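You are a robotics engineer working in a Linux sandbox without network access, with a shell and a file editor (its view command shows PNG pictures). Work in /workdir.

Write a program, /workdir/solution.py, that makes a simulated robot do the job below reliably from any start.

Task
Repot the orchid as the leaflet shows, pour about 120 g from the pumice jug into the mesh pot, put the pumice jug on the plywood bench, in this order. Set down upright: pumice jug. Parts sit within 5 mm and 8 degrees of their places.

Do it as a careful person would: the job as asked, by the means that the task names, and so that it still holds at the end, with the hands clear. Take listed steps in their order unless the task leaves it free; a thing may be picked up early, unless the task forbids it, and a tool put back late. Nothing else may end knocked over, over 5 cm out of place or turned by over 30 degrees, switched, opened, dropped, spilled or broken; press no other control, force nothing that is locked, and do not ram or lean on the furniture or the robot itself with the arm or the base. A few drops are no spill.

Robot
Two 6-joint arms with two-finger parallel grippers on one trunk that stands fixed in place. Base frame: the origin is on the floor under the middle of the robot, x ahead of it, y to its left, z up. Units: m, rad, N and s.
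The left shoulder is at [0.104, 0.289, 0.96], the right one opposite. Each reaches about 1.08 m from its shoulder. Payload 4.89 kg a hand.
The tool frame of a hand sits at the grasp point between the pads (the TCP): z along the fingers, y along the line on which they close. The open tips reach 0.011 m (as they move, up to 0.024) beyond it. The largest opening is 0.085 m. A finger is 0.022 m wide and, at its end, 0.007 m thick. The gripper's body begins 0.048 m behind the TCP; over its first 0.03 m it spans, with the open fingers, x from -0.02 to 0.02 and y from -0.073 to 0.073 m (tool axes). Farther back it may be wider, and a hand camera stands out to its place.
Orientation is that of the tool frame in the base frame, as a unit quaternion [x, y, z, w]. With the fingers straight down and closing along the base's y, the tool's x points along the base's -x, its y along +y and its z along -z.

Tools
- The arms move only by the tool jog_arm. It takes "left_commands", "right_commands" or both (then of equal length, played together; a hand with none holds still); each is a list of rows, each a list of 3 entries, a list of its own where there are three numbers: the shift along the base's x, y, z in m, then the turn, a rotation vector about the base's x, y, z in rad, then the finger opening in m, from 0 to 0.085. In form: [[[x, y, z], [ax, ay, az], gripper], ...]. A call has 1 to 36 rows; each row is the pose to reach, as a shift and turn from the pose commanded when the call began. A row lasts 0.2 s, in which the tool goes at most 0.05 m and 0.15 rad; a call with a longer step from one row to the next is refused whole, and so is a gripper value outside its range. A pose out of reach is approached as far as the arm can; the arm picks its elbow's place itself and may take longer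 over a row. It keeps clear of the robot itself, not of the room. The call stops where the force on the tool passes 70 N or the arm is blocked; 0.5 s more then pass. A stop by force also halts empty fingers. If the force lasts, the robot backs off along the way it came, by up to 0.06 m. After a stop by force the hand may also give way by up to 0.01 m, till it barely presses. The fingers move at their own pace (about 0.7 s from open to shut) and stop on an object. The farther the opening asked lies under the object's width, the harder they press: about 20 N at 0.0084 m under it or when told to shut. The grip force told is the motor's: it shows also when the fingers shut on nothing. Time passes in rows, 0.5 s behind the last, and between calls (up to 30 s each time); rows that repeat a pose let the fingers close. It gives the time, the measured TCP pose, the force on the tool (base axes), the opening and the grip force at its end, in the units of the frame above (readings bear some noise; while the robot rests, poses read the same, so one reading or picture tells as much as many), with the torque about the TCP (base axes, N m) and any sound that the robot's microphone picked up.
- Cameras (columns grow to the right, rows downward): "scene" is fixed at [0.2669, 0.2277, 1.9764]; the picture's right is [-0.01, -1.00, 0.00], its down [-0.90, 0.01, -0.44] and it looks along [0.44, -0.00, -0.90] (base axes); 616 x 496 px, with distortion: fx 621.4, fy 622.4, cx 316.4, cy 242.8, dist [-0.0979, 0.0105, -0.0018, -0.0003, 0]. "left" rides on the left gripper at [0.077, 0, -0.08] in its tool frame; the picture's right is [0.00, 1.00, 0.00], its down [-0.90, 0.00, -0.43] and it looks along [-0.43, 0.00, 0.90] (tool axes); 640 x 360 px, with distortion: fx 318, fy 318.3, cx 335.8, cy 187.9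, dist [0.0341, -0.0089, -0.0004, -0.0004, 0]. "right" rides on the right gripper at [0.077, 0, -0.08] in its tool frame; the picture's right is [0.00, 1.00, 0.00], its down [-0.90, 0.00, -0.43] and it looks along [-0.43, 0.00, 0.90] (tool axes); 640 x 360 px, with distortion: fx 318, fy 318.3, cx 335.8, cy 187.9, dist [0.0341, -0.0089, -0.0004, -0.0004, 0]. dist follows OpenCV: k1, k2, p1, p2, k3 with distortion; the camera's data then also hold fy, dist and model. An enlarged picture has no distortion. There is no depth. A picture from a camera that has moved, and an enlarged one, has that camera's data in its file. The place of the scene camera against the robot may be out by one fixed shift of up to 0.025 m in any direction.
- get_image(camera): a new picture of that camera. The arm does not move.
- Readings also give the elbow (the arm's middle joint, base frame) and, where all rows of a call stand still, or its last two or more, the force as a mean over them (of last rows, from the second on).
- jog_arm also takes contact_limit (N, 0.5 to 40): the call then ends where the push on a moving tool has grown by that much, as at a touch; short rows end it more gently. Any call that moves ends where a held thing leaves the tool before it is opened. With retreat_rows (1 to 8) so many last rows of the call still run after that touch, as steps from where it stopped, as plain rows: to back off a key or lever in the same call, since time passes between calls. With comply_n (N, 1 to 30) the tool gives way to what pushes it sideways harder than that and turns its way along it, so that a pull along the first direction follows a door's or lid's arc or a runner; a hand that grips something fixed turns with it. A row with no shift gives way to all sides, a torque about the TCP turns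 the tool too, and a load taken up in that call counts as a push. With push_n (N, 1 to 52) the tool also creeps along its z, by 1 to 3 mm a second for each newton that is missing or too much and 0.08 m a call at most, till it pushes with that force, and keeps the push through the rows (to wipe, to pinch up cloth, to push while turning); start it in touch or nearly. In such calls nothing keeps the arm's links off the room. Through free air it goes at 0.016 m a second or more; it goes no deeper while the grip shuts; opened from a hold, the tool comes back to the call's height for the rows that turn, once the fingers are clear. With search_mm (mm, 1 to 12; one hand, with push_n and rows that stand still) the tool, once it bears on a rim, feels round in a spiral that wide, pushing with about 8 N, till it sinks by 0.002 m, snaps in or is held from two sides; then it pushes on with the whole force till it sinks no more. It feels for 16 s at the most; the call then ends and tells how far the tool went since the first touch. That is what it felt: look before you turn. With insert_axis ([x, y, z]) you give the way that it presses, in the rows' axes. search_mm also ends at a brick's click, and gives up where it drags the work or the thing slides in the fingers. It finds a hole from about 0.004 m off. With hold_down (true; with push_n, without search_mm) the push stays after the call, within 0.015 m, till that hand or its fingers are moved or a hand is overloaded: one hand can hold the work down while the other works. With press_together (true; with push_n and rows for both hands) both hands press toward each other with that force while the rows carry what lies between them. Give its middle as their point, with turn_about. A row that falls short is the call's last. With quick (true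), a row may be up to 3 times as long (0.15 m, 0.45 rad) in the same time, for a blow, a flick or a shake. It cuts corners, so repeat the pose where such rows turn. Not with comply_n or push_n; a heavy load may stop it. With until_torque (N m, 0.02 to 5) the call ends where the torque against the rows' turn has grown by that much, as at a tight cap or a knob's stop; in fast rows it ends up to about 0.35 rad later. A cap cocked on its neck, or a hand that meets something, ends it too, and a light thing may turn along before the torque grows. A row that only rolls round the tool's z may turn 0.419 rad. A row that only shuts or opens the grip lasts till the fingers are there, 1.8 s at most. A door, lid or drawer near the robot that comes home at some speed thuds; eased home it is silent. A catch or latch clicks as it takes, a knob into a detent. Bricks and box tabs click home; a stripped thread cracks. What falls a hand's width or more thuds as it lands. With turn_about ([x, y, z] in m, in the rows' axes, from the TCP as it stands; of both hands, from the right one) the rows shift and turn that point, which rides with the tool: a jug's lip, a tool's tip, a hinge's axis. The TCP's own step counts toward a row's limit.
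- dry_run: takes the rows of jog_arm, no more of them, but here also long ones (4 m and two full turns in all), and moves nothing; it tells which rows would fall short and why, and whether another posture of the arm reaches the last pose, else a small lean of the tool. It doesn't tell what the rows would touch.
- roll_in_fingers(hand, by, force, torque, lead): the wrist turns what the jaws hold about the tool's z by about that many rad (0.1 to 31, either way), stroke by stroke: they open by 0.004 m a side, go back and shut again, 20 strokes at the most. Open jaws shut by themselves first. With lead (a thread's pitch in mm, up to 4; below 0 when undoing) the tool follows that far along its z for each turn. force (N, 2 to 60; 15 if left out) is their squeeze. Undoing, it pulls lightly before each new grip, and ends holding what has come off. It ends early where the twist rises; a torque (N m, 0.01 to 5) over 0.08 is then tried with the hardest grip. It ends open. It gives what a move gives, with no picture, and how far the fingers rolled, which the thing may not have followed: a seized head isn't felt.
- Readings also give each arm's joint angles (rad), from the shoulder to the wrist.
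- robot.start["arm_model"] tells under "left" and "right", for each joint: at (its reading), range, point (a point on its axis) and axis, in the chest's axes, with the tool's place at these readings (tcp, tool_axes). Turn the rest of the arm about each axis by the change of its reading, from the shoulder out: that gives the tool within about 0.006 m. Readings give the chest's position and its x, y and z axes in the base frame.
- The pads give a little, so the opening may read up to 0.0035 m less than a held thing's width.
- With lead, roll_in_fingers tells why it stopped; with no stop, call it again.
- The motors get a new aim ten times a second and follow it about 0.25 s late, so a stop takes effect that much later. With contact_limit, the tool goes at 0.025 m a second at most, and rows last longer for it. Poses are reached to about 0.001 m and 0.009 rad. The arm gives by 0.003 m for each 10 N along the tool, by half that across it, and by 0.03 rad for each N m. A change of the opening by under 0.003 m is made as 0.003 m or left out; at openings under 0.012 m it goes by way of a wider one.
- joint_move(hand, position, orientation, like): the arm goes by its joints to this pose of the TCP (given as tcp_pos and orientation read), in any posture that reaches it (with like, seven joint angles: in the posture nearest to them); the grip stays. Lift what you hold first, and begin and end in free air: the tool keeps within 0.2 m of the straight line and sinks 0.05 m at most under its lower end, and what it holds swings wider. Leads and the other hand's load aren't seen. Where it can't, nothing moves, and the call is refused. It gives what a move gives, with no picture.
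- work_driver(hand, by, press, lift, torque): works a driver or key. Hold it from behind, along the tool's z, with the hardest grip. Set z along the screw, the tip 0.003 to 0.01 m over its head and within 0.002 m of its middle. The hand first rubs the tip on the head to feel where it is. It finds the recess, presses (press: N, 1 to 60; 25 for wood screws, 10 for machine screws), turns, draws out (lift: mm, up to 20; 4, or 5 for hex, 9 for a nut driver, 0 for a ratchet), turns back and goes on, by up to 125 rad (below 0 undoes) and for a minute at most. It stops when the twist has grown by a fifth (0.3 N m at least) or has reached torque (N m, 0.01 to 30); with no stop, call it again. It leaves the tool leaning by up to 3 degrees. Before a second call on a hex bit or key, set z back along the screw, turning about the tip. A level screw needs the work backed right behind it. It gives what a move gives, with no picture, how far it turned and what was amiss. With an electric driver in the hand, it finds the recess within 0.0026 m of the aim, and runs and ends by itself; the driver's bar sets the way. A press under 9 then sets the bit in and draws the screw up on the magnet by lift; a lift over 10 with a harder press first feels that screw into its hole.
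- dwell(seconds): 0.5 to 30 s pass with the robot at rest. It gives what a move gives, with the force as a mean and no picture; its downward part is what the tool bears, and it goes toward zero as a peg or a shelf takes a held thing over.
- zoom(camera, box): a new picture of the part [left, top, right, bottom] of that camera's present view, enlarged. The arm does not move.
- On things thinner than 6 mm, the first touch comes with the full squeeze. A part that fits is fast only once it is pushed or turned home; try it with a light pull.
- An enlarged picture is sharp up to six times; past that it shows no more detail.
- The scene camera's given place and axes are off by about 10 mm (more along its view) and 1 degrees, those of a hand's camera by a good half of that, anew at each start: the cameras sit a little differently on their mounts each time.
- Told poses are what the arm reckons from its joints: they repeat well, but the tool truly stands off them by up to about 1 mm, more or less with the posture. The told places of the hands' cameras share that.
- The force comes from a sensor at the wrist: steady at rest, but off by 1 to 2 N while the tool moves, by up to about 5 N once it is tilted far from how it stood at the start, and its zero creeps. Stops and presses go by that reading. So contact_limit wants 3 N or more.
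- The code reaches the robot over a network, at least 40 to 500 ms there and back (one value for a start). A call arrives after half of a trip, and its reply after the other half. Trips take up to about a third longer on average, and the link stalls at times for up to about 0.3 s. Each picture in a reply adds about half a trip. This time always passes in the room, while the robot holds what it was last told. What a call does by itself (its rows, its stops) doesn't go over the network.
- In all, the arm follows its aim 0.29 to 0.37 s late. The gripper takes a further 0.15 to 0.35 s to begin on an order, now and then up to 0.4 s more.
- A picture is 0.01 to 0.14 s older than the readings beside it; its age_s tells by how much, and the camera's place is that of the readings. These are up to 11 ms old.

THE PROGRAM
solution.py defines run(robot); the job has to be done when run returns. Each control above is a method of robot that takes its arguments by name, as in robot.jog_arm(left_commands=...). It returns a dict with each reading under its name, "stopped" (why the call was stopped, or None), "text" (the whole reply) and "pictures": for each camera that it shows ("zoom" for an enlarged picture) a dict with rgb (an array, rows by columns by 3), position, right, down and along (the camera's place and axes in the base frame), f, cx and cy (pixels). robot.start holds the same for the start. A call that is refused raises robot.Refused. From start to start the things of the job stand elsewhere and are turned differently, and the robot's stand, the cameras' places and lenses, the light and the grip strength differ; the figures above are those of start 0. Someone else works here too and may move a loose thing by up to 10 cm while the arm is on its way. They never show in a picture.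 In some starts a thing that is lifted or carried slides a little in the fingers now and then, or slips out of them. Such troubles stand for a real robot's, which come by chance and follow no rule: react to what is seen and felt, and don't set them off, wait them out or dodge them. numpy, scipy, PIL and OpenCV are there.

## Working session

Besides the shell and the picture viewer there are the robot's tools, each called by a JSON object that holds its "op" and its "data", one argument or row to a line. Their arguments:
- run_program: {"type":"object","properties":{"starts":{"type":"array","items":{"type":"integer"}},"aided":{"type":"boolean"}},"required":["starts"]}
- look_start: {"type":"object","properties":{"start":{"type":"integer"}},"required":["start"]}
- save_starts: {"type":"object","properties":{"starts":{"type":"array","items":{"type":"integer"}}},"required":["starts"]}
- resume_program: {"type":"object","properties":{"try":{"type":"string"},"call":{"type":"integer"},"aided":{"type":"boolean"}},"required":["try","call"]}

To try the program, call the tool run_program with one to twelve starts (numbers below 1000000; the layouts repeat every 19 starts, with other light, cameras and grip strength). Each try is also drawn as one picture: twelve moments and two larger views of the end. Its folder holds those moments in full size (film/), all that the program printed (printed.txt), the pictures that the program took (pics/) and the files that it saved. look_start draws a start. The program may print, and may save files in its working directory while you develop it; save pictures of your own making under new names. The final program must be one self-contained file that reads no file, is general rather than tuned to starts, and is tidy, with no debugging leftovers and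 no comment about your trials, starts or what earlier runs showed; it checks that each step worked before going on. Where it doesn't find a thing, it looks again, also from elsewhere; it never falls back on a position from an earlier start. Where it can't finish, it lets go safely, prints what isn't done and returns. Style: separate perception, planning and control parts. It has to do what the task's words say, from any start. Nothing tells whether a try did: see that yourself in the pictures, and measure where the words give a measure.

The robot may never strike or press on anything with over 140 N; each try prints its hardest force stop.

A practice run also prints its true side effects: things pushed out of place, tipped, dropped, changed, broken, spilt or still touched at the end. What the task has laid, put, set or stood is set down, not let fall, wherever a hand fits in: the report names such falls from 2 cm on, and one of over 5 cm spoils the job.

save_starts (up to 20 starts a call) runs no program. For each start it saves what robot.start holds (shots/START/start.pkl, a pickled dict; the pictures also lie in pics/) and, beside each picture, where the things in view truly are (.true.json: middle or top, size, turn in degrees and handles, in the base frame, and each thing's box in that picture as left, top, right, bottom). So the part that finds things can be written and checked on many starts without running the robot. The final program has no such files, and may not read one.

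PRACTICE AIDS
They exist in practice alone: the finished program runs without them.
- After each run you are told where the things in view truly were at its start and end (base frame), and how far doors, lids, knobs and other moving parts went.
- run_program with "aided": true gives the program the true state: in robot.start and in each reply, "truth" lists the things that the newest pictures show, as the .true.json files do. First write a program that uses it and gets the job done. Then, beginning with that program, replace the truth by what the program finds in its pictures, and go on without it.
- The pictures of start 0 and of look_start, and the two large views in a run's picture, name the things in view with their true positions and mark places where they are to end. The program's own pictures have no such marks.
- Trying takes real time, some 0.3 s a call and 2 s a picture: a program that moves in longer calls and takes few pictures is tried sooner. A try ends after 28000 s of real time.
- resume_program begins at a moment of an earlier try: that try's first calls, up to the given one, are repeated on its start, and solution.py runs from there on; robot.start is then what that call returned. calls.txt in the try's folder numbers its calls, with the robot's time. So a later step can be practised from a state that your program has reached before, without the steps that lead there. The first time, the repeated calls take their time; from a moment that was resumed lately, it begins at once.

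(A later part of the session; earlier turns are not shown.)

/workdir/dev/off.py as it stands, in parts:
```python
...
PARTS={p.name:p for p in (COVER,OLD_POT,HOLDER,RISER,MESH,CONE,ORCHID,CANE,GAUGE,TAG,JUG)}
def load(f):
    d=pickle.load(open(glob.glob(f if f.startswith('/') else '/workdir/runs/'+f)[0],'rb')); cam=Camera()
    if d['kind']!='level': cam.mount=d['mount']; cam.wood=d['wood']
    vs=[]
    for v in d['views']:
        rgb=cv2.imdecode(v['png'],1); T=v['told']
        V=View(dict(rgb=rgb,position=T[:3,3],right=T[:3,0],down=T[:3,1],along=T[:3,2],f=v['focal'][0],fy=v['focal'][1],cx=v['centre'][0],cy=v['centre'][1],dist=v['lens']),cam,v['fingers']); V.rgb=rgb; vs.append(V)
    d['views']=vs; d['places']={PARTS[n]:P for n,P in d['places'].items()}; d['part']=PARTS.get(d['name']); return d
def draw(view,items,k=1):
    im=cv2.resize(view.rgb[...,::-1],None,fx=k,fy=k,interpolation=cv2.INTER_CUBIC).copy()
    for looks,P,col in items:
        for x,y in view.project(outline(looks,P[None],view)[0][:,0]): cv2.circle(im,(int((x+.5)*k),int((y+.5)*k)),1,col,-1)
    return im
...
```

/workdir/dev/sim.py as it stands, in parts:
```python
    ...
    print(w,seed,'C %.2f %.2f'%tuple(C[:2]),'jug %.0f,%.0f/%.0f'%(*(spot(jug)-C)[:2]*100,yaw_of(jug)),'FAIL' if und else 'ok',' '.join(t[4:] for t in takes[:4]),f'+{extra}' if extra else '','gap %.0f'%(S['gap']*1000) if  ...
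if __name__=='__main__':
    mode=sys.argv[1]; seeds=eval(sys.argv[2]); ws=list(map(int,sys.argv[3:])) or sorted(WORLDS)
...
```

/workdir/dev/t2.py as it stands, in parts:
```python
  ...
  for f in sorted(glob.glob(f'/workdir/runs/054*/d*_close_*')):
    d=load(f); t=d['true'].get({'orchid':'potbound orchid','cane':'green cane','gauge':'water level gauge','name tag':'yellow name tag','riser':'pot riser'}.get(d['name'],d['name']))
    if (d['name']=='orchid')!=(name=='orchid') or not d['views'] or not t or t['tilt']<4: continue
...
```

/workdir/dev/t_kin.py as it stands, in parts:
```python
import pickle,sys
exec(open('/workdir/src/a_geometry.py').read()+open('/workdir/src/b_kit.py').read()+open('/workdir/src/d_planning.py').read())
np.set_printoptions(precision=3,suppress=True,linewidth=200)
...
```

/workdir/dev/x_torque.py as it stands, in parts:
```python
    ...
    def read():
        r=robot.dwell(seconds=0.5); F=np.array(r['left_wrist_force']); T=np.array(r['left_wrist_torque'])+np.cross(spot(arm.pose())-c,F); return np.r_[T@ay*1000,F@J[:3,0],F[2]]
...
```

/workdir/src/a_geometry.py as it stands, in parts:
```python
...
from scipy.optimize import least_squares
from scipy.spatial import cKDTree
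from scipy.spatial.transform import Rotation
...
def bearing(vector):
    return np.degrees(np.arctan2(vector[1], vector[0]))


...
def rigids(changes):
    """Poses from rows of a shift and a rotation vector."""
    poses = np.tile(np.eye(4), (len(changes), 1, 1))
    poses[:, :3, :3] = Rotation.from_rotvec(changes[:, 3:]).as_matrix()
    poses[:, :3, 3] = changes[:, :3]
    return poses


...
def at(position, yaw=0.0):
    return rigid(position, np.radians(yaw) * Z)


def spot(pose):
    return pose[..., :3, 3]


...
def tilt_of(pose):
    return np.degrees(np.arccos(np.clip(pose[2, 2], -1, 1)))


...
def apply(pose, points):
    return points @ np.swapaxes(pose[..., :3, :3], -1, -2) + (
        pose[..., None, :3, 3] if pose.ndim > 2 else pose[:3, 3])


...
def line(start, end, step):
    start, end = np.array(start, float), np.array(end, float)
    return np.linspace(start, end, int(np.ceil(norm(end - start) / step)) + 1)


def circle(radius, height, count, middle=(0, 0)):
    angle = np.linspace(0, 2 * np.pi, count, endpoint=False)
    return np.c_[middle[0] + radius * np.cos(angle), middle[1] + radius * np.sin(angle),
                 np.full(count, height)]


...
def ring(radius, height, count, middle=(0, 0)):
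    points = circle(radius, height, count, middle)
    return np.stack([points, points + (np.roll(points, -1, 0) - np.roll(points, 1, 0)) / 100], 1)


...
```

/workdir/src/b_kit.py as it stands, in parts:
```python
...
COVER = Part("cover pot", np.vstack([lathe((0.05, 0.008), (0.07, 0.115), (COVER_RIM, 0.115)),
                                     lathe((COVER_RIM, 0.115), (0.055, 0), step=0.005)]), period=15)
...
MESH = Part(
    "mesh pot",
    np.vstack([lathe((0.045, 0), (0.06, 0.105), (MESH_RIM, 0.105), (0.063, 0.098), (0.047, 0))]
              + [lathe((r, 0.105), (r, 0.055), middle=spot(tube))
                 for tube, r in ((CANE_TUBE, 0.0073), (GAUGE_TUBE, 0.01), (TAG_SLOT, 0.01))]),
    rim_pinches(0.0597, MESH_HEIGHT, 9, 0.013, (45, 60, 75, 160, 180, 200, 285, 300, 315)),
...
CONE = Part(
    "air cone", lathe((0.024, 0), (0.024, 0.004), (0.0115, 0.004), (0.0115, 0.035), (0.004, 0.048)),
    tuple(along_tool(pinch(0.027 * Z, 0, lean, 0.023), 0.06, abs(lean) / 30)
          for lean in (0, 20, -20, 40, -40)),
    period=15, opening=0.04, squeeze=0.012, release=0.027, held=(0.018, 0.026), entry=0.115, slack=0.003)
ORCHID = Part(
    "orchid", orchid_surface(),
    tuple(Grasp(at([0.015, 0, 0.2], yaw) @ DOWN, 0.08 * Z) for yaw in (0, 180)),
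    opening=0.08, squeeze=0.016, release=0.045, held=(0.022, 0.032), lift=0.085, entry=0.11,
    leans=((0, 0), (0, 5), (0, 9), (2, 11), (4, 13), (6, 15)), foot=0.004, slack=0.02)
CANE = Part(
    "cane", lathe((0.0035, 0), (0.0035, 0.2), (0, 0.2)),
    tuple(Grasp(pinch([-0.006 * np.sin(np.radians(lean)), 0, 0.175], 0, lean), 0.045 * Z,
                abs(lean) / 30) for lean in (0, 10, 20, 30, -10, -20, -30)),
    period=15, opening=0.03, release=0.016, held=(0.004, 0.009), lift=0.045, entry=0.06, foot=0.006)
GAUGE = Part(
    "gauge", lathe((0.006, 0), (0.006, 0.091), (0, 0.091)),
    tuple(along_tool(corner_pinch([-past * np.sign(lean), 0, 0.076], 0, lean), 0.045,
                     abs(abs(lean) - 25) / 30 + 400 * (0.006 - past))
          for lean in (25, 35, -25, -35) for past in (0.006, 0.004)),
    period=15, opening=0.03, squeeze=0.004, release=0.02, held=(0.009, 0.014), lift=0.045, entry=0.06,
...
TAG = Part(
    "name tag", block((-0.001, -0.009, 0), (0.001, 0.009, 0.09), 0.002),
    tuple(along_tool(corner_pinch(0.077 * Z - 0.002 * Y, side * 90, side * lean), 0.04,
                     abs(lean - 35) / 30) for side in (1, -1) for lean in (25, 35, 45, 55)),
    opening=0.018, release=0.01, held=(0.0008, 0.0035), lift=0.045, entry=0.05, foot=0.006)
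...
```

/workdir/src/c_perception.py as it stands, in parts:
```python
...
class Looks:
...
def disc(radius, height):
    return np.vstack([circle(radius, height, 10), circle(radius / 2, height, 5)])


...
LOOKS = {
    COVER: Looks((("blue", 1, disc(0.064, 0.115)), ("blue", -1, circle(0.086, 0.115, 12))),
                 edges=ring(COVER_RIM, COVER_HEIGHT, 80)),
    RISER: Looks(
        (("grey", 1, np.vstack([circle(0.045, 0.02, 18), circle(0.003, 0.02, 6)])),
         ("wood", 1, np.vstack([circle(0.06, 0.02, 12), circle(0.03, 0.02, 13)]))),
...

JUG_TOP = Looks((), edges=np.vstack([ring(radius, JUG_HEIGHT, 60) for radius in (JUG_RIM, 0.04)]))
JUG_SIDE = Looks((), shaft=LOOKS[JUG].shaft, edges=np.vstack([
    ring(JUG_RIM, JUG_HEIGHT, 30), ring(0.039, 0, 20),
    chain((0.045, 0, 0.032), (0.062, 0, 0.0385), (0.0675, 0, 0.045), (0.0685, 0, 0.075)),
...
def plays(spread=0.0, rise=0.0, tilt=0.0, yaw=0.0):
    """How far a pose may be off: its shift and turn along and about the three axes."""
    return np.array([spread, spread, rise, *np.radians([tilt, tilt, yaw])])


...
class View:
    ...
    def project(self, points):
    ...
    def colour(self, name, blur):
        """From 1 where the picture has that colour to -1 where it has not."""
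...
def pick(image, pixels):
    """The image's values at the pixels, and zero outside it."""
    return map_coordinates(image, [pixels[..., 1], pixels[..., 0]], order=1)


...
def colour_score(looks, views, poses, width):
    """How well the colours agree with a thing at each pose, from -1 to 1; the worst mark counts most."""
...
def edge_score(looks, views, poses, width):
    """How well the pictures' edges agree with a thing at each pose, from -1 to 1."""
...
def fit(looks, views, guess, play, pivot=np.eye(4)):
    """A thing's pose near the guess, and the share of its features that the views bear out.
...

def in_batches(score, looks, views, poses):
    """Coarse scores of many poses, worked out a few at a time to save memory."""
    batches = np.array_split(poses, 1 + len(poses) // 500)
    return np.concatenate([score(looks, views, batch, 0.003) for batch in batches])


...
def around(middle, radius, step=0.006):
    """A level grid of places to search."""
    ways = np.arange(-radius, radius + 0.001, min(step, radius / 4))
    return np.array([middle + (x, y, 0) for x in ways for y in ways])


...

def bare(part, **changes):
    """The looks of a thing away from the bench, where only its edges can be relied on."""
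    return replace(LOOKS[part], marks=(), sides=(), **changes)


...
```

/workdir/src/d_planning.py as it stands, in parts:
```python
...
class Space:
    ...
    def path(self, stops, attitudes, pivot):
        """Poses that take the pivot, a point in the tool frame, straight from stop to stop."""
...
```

View /workdir/pics/orchid.png

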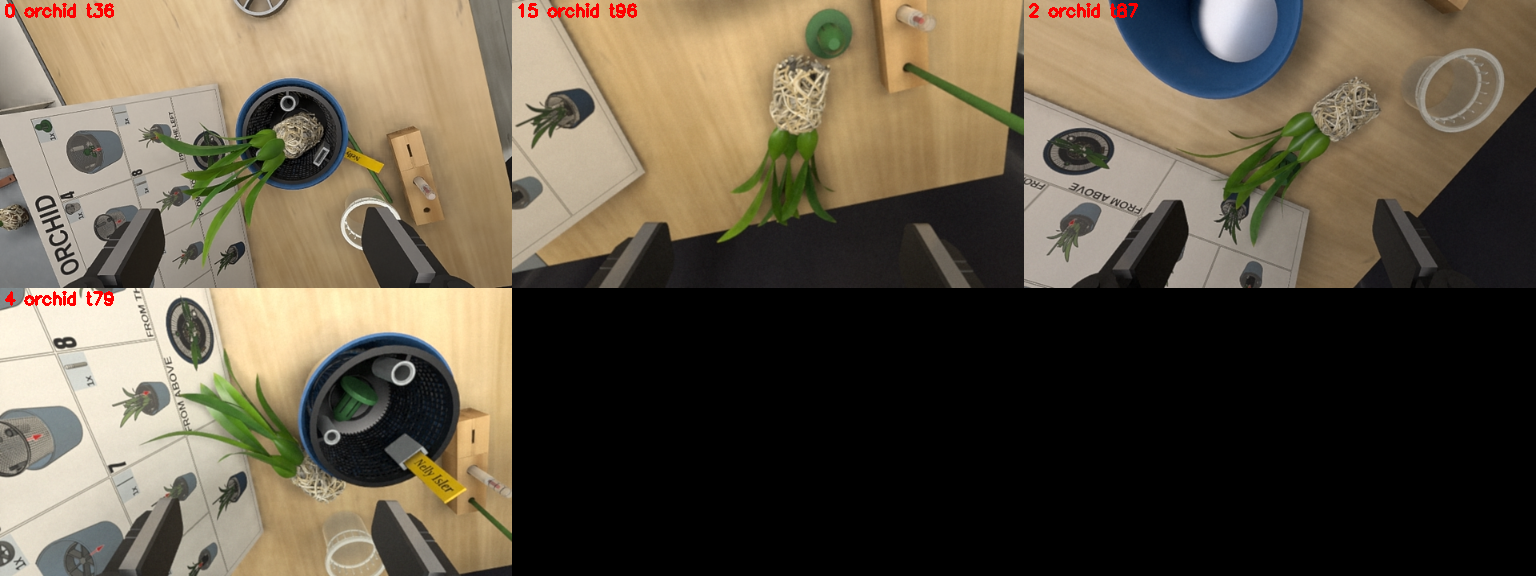

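View /workdir/pics/rest.png

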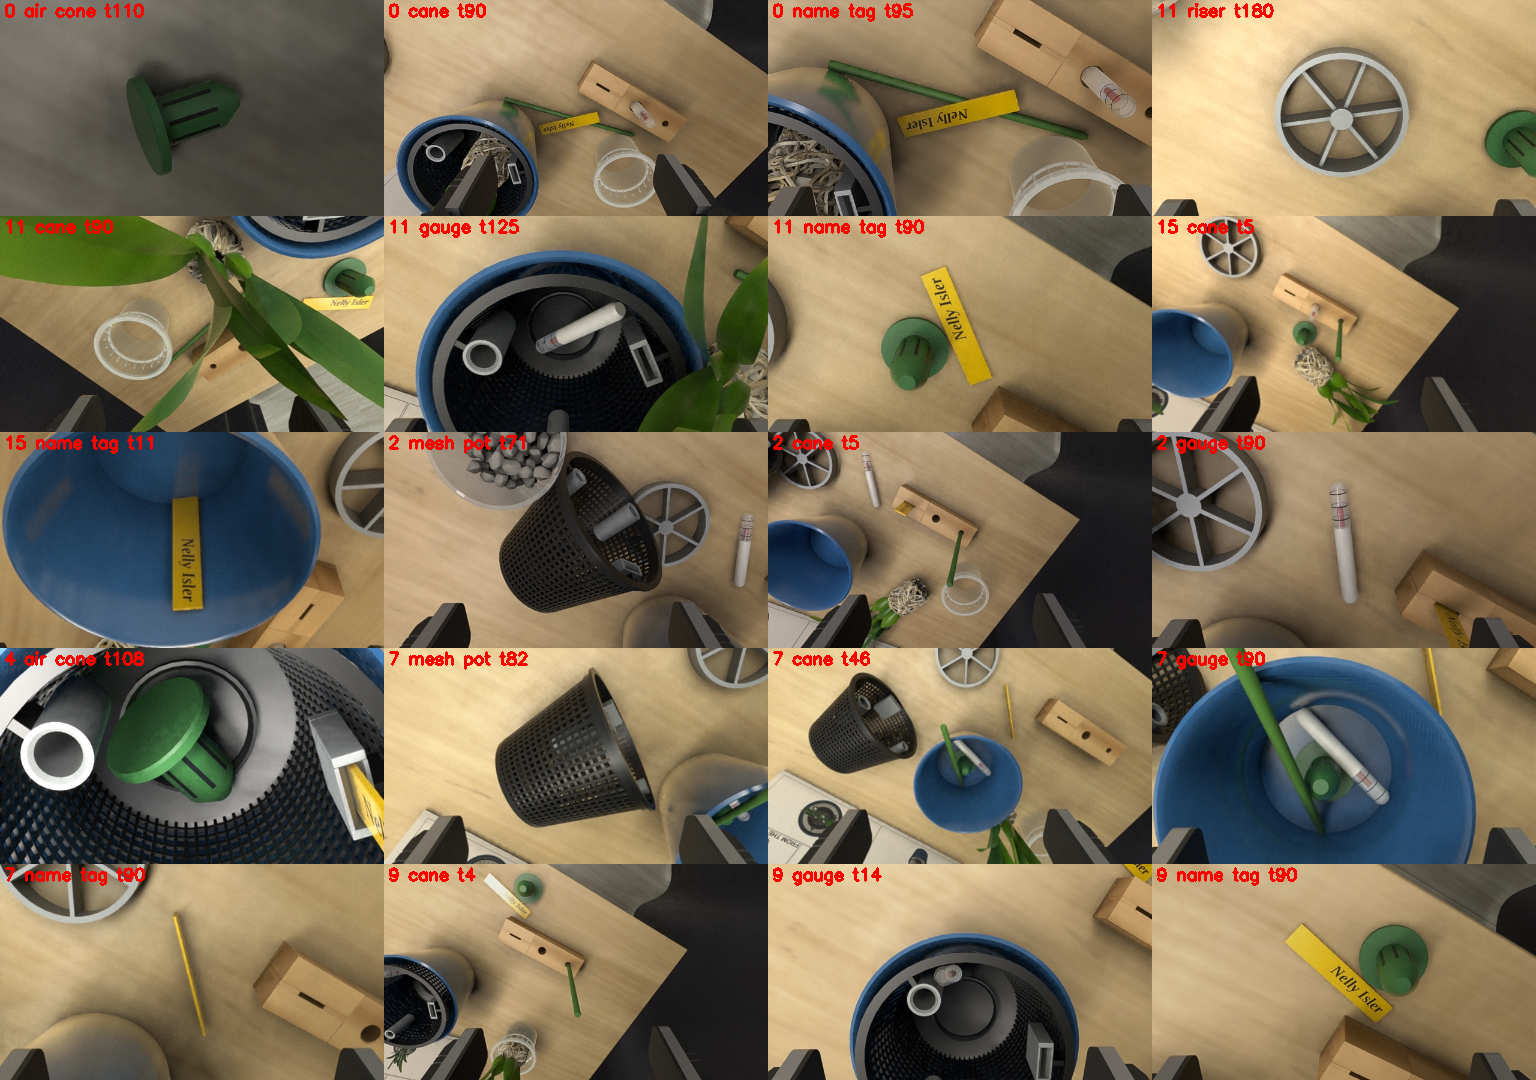

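```bash
cd /workdir; python3 - <<'E'
def sub(f,a,b):
    s=open(f).read(); assert s.count(a)==1,(f,a,s.count(a)); open(f,'w').write(s.replace(a,b))
sub('src/c_perception.py','''

JUG_TOP = Looks(''','''

def rod_marks(colour, radius, low, high):
    """The colour along a rod, and none of it round the rod or beyond its ends."""
    beside = [circle(radius + 0.012, z, 4) for z in np.linspace(low, high, 4)]
    return ((colour, 1, line(low * Z, high * Z, (high - low) / 14)),
            (colour, -1, np.vstack(beside + [np.outer((low - 0.012, high + 0.012) * 2, Z)])))


# Things that have fallen over: the tilt at which they come to rest, and their looks then.
FALLEN = {
    MESH: (82, Looks(
        (("dark", 1, np.vstack([circle(0.03, z, 5) for z in (0.01, 0.04, 0.07, 0.095)])),
         ("dark", -1, np.vstack([circle(0.1, 0.09, 8), circle(0.085, 0.02, 8), disc(0.02, -0.045)]))),
        edges=np.vstack([LOOKS[MESH].edges, ring(0.047, 0, 24)]), shaft=((0.047, 0), (0.0625, 0.098)), enough=0.4)),
    CONE: (110, Looks(
        (("green", 1, np.vstack([disc(0.018, 0.002), line(0.01 * Z, 0.044 * Z, 0.005)])),
         ("green", -1, np.vstack([circle(0.036, 0, 8), circle(0.028, 0.045, 8), disc(0.004, 0.062)]))),
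        edges=np.vstack([ring(0.024, 0, 24), ring(0.024, 0.004, 24), ring(0.005, 0.048, 10)]),
        shaft=((0.0115, 0.015), (0.0115, 0.035)), enough=0.5)),
    ORCHID: (90, replace(
        LOOKS[ORCHID], enough=0.4, marks=LOOKS[ORCHID].marks + (("green", -1, disc(0.015, 0.035)),))),
    CANE: (90, replace(LOOKS[CANE], marks=rod_marks("green", 0.0035, 0.004, 0.196), hidden=-1, enough=0.6)),
    GAUGE: (90, replace(LOOKS[GAUGE], marks=rod_marks("grey", 0.006, 0.004, 0.085), hidden=-1)),
    TAG: (90, replace(LOOKS[TAG], marks=rod_marks("yellow", 0.009, 0.004, 0.086), hidden=-1)),
}
JUG_TOP = Looks(''')
sub('src/c_perception.py','''def in_batches(score, looks, views, poses):
    """Coarse scores of many poses, worked out a few at a time to save memory."""
    batches = np.array_split(poses, 1 + len(poses) // 500)
    return np.concatenate([score(looks, views, batch, 0.003) for batch in batches])
''','''def in_batches(score, looks, views, poses, width=0.003):
    """Scores of many poses, worked out a few at a time to save memory."""
    batches = np.array_split(poses, 1 + len(poses) // 500)
    return np.concatenate([score(looks, views, batch, width) for batch in batches])
''')
sub('src/c_perception.py','''def bare(part, **changes):''','''def find_fallen(part, views, places):
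    """The likeliest pose of a thing that lies or leans with its middle over one of the places, and its support."""
    (rest, looks), random = FALLEN[part], np.random.default_rng(0)
    middle = part.surface[:, 2].max() / 2 * Z
    corners = part.surface[ConvexHull(part.surface).vertices]

    def posed(rows):
        """Poses from rows of x and y, the height of the lowest point, and three Euler angles."""
        poses = rigids(np.c_[rows[:, :3], Rotation.from_euler("ZYZ", rows[:, 3:], degrees=True).as_rotvec()])
        poses = poses @ at(-middle)
        poses[:, 2, 3] = np.maximum(rows[:, 2], places[0, 2]) - (poses[:, 2, :3] @ corners.T).min(1)
        return poses

    count = np.clip(8 * len(places), 4000, 80000)
    rows = np.c_[random.choice(places, count), random.uniform(0, 360, (count, 3))]
    rows[:, 4] = rest
    rows[::3, 4] = random.uniform(10, 130, len(rows[::3]))
    rows[::6, 2] += random.uniform(0, 0.04, len(rows[::6]))
    scores = np.concatenate([in_batches(colour_score, looks, views, posed(part), 0.005)
                             for part in np.array_split(rows, 20)])
    steps = np.array([0.008, 0.008, 0.004, 10, 6, 30])
    for score, keep, width, shrink in ((colour_score, 300, 0.004, 1), (match, 100, 0.003, 0.5),
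                                       (match, 30, 0.002, 0.3), (match, 10, 0.001, 0.15)):
        rows = rows[np.argsort(-scores)[:keep]]
        for _ in range(5):
            tries = rows + shrink * steps * random.normal(size=(2000 // keep, keep, 6))
            tries[0] = rows
            scores = in_batches(score, looks, views, posed(tries.reshape(-1, 6)), width).reshape(-1, keep)
            rows, scores = tries[scores.argmax(0), range(keep)], scores.max(0)
    return fit(looks, views, posed(rows)[scores.argmax()], plays(0.002, 0.002, 2, 5), at(middle))


def bare(part, **changes):''')
sub('src/a_geometry.py','from scipy.spatial import cKDTree','from scipy.spatial import ConvexHull, cKDTree')
E
cd dev; cat > t_fall.py <<'E'
from off import *
from multiprocessing import Pool
N={MESH:'mesh pot',CONE:'air cone',ORCHID:'potbound orchid',CANE:'green cane',GAUGE:'water level gauge',TAG:'yellow name tag'}
def mid(p,P): return apply(P,(p.surface.min(0)+p.surface.max(0))/2)
def one(f,p):
    d=load(f); t=d['true'].get(N[p])
    if not t or t['tilt']<12 or t['centre'][2]<0.7: return
    C=spot(d['places'][COVER]); t0=time.time()
    P,su=find_fallen(p,d['views'],around(np.r_[0.75,0.2,C[2]],0.45)); t1=time.time()-t0
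    s=f"{f.split('/')[3]} {p.name:9s} true tilt {t['tilt']} yaw {t['yaw']:.0f} | err {(mid(p,P)-t['centre'])*1000} tilt {tilt_of(P):.0f} su {su:.2f} {t1:.0f}s"
    g=glob.glob(os.path.dirname(f)+f"/d*_close_{p.name.replace(' ','')}.pkl"); im=None
    if g and load(g[0])['views']:
        V=load(g[0])['views']; t0=time.time(); P,su=find_fallen(p,V,around(np.r_[t['centre'][:2],C[2]]+[0.005,-0.005,0],0.024))
        s+=f" | close {len(V)} err {(mid(p,P)-t['centre'])*1000} tilt {tilt_of(P):.0f} axis {bearing(P[:3,2]):.0f} su {su:.2f} {time.time()-t0:.0f}s"
        im=draw(V[0],[(FALLEN[p][1],P,(255,0,255))]); x,y=V[0].project(apply(P,p.surface[:,2].max()*Z)); cv2.circle(im,(int(x),int(y)),6,(0,0,255),2); im=cv2.resize(im,(400,225),interpolation=cv2.INTER_AREA)
    print(s,flush=True); return im
if __name__=='__main__':
    ps=[PARTS[n] for n in sys.argv[2:]] or list(N)
    jobs=[(f,p.name) for p in ps for f in sorted(glob.glob(f'/workdir/runs/{sys.argv[1]}*/d*_lying*'))]
    def go(f,n): return one(f,PARTS[n])
    with Pool(2) as P: ims=[i for i in P.starmap(go,jobs,1) if i is not None]
    ims+=[0*ims[0]]*(-len(ims)%4); cv2.imwrite('/workdir/pics/f.png',np.vstack([np.hstack(ims[k:k+4]) for k in range(0,len(ims),4)]))
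E
timeout 560 python3 t_fall.py 054
```

```text
054_start7 mesh pot  true tilt 82 yaw -85 | err [-2.1  0.9  0.9] tilt 80 su 0.35 10s | close 2 err [-0.8  0.3 -0.5] tilt 82 axis 148 su 0.70 3s
054_start2 mesh pot  true tilt 71 yaw 176 | err [-5.2  4.6  3.2] tilt 80 su 0.31 11s | close 2 err [-0.3  0.4 -0.1] tilt 72 axis 161 su 0.76 3s
054_start4 air cone  true tilt 108 yaw 84 | err [163.6 -46.3 -18.5] tilt 116 su 0.37 7s | close 2 err [-0.4 -0.2 -0.9] tilt 109 axis 51 su 0.68 2s
054_start0 orchid    true tilt 36 yaw -87 | err [ 27.    6.4 -19.7] tilt 42 su 0.26 8s | close 2 err [ 0.1 -0.7  0.7] tilt 37 axis 1 su 0.65 1s
054_start15 orchid    true tilt 96 yaw 160 | err [-10.1 -19.2  28.6] tilt 78 su 0.26 7s | close 2 err [ 0.7 -1.4 -0.5] tilt 94 axis 70 su 0.61 1s
054_start2 orchid    true tilt 87 yaw 67 | err [-12.5  11.3  21.1] tilt 74 su 0.33 7s | close 2 err [-24.5  21.8  18.4] tilt 74 axis -17 su 0.34 1s
054_start0 cane      true tilt 90 yaw 13 | err [ -45.8 -556.6   94.4] tilt 16 su 0.49 5s | close 2 err [ 0.8 -0.3  1.7] tilt 88 axis -78 su 0.67 1s
054_start4 orchid    true tilt 79 yaw -131 | err [19.5 -0.8  4.5] tilt 71 su 0.36 7s | close 2 err [-3.1 -1.9 10.3] tilt 83 axis -56 su 0.30 1s
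054_start11 cane      true tilt 39 yaw -114 | err [ 8.3 -9.5 15.7] tilt 39 su 0.60 5s | close 2 err [ 28.7 -57.4  41.2] tilt 27 axis 5 su 0.56 1s
054_start7 cane      true tilt 46 yaw 18 | err [-0.5 -1.3 -0.9] tilt 45 su 0.57 5s | close 2 err [-1.  -0.8 -0. ] tilt 135 axis 40 su 0.68 1s
054_start11 gauge     true tilt 125 yaw 153 | err [-64.9 248.4  12.3] tilt 10 su 0.30 5s | close 2 err [-16.4  12.6  -0.9] tilt 30 axis -168 su 0.53 1s
054_start2 gauge     true tilt 90 yaw 125 | err [ 4.9 11.  23.2] tilt 53 su 0.34 5s | close 2 err [-0.6  0.4 -0.6] tilt 90 axis -145 su 0.78 1s
054_start7 gauge     true tilt 90 yaw -16 | err [ 40.7 227.5  36.6] tilt 1 su 0.40 5s | close 2 err [-4.  -3.5 15.8] tilt 130 axis 66 su 0.64 1s
054_start9 gauge     true tilt 14 yaw -110 | err [ 58.3 226.6 -13.2] tilt 15 su 0.30 6s | close 2 err [  0.3 -16.6 -13.2] tilt 9 axis -114 su 0.51 1s
054_start0 name tag  true tilt 95 yaw 47 | err [ 1.6 -1.2  0.3] tilt 96 su 0.71 5s | close 2 err [ 1.3 -0.5  1.8] tilt 96 axis -44 su 0.91 1s
054_start11 name tag  true tilt 90 yaw 142 | err [ 178.7 -404.4   29. ] tilt 130 su 0.38 6s | close 2 err [0.9 0.2 0.9] tilt 92 axis 51 su 0.85 1s
054_start7 name tag  true tilt 90 yaw -140 | err [-270.   370.4   59.3] tilt 35 su 0.75 5s | close 2 err [ 0.4  0.3 -4. ] tilt 90 axis 43 su 0.97 1s
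054_start9 name tag  true tilt 90 yaw 165 | err [-0.4 -1.6  0.6] tilt 90 su 0.72 6s | close 2 err [-0.  -1.1 -0.1] tilt 90 axis 75 su 0.93 1s
```

View /workdir/pics/f.png

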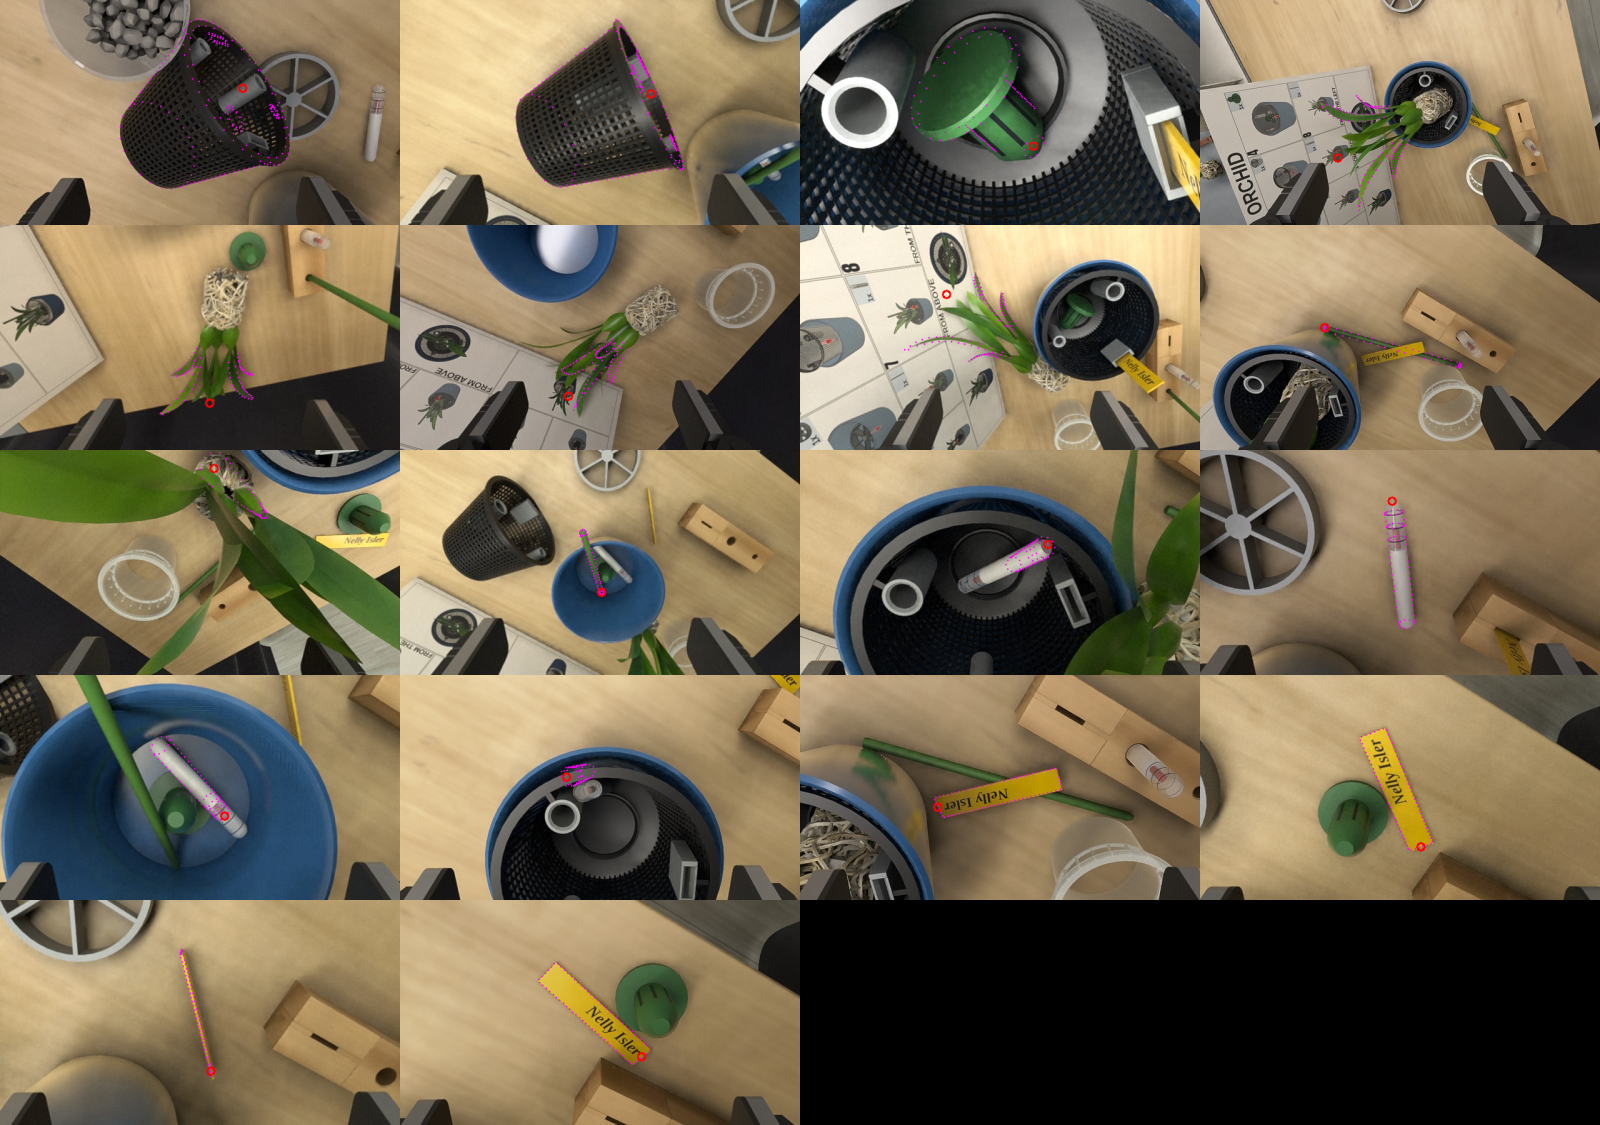

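```bash
cd /workdir/dev; cat > t2.py <<'E'
from t_fall import *
for r,p in (('0',CANE),('2',GAUGE),('11',TAG),('7',TAG),('15',ORCHID),('0',ORCHID),('2',MESH)):
    f=glob.glob(f'/workdir/runs/054_start{r}/d*_lying*')[0]; d=load(f); t=d['true'][N[p]]; C=spot(d['places'][COVER])
    V=load(glob.glob(os.path.dirname(f)+f"/d*_close_{p.name.replace(' ','')}.pkl")[0])['views']
    P,su=find_fallen(p,V,around(np.r_[t['centre'][:2],C[2]],0.024)); Q,sq=find_fallen(p,d['views'],around(np.r_[0.75,0.2,C[2]],0.45)); L=FALLEN[p][1]
    P2,s2=fit(L,d['views'],P,plays(0.002,0.002,1,1))
    print(r,p.name,'true col',[round(colour_score(L,d['views'],P[None],w)[0],2) for w in (0.005,0.003,0.001)],'edge',[round(edge_score(L,d['views'],P2[None],w)[0],2) for w in (0.003,0.001)],round(s2,2),'| found col',[round(colour_score(L,d['views'],Q[None],w)[0],2) for w in (0.005,0.003,0.001)],'edge',[round(edge_score(L,d['views'],Q[None],w)[0],2) for w in (0.003,0.001)],round(sq,2))
    print('   marks',[[round(sg*pick(v.colour(n,1.0),v.project(apply(P,pts))).mean(),1) for v in d['views']] for n,sg,pts in L.marks+L.sides])
E
python3 t2.py | sed 's/np.float[0-9]*//g; s/[()]//g'
```

```text
0 cane true col [-0.09, 0.17, 0.35] edge [0.2, 0.22] 0.58 | found col [0.26, 0.34, 0.36] edge [0.04, 0.0] 0.49
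   marks [[-0.2, 0.4, 0.0, 0.5, -0.2, 0.0], [0.7, 0.8, -0.0, 1.0, 1.0, -0.0]]
2 gauge true col [0.42, 0.66, 0.76] edge [0.07, 0.08] 0.36 | found col [0.43, 0.65, 0.72] edge [0.09, 0.1] 0.34
   marks [[0.9, 0.0, 0.0, 0.9, 0.0, 0.0], [1.0, -0.0, -0.0, 1.0, -0.0, -0.0]]
11 name tag true col [-0.23, -0.2, -0.19] edge [0.15, 0.18] 0.81 | found col [0.04, 0.15, 0.25] edge [0.06, 0.11] 0.38
   marks [[0.1, 0.0, 0.0, -1.0, 0.0, 0.0], [0.7, -0.0, -0.0, 1.0, -0.0, -0.0], [0.2, 0.0, 0.0, -1.0, 0.0, 0.0]]
7 name tag true col [-0.53, -0.53, -0.53] edge [0.18, 0.17] 0.69 | found col [0.03, 0.04, 0.06] edge [0.03, 0.03] 0.75
   marks [[-1.0, 0.0, 0.0, -1.0, 0.0, 0.0], [1.0, -0.0, -0.0, 1.0, -0.0, -0.0], [-1.0, 0.0, 0.0, -1.0, 0.0, 0.0]]
15 orchid true col [0.08, 0.19, 0.36] edge [0.26, 0.29] 0.61 | found col [0.18, 0.22, 0.29] edge [0.13, 0.14] 0.26
   marks [[0.5, 0.3, 0.0, 0.3, 0.6, 0.0], [1.0, 1.0, -0.0, 1.0, 1.0, -0.0], [-0.1, 0.3, 0.0, 0.1, 0.2, 0.0]]
0 orchid true col [0.31, 0.33, 0.35] edge [0.08, 0.08] 0.23 | found col [0.64, 0.7, 0.75] edge [0.14, 0.14] 0.26
   marks [[0.0, 0.9, 0.0, 0.9, 0.0, 0.0], [-0.0, 1.0, -0.0, 1.0, -0.0, -0.0], [0.0, 0.3, 0.0, 0.1, -0.0, 0.0]]
2 mesh pot true col [0.32, 0.31, 0.29] edge [0.23, 0.27] 0.41 | found col [0.35, 0.35, 0.36] edge [0.18, 0.2] 0.31
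   marks [[0.9, 0.0, 1.0, 0.7, 0.0, 0.9], [-0.2, -0.0, 0.4, -0.1, -0.0, 0.3]]
```

```bash
cd /workdir/dev; cat > t2.py <<'E'
from t_fall import *
rows=[]
for r in ('15','2','4'):
    V=load(glob.glob(f'/workdir/runs/054_start{r}/d*_close_orchid.pkl')[0])['views']; v=V[1]
    L=v.light.mean(-1); rough=cv2.GaussianBlur(abs(L-cv2.GaussianBlur(L,(0,0),3)),(0,0),3)
    g=lambda m:np.uint8(np.clip(m,0,1)*255)
    cls=np.dstack([g(v.colour(n,1.0)/2+.5) for n in ('grey','green','wood')])
    im=v.rgb[...,::-1].copy()
    if r=='15':
        t=load(glob.glob(f'/workdir/runs/054_start{r}/d*_close_orchid.pkl')[0])['true'][N[ORCHID]]
        P,su=find_fallen(ORCHID,V,around(np.r_[t['centre'][:2],0.739],0.024)); print(P[:3,:3])
        gx,gz=np.meshgrid(np.arange(-0.06,0.06,0.0003),np.arange(0.16,-0.01,-0.0003)); orth=[]
        for w in V:
            px=np.float32(w.project(apply(P,np.dstack([gx,0*gx,gz])))); o=cv2.remap(w.rgb[...,::-1].copy(),px,None,cv2.INTER_CUBIC)
            for z in np.arange(0,0.16,0.02): y=int((0.16-z)/0.0003); cv2.line(o,(0,y),(400,y),(255,0,0),1); cv2.putText(o,str(int(z*1000)),(0,y),0,0.4,(0,0,0))
            for x in np.arange(-0.04,0.05,0.02): k=int((x+0.06)/0.0003); cv2.line(o,(k,0),(k,600),(255,0,0),1)
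            orth.append(o)
        cv2.imwrite('/workdir/pics/o2.png',np.hstack(orth))
    rows.append(np.hstack([cv2.resize(a,(480,270)) for a in (im,cls,cv2.cvtColor(g(rough/0.25),8))]))
cv2.imwrite('/workdir/pics/o.png',np.vstack(rows))
E
python3 t2.py
```

```text
[[-0.9 -0.1  0.3]
 [ 0.3  0.1  0.9]
 [-0.1  1.  -0.1]]
```

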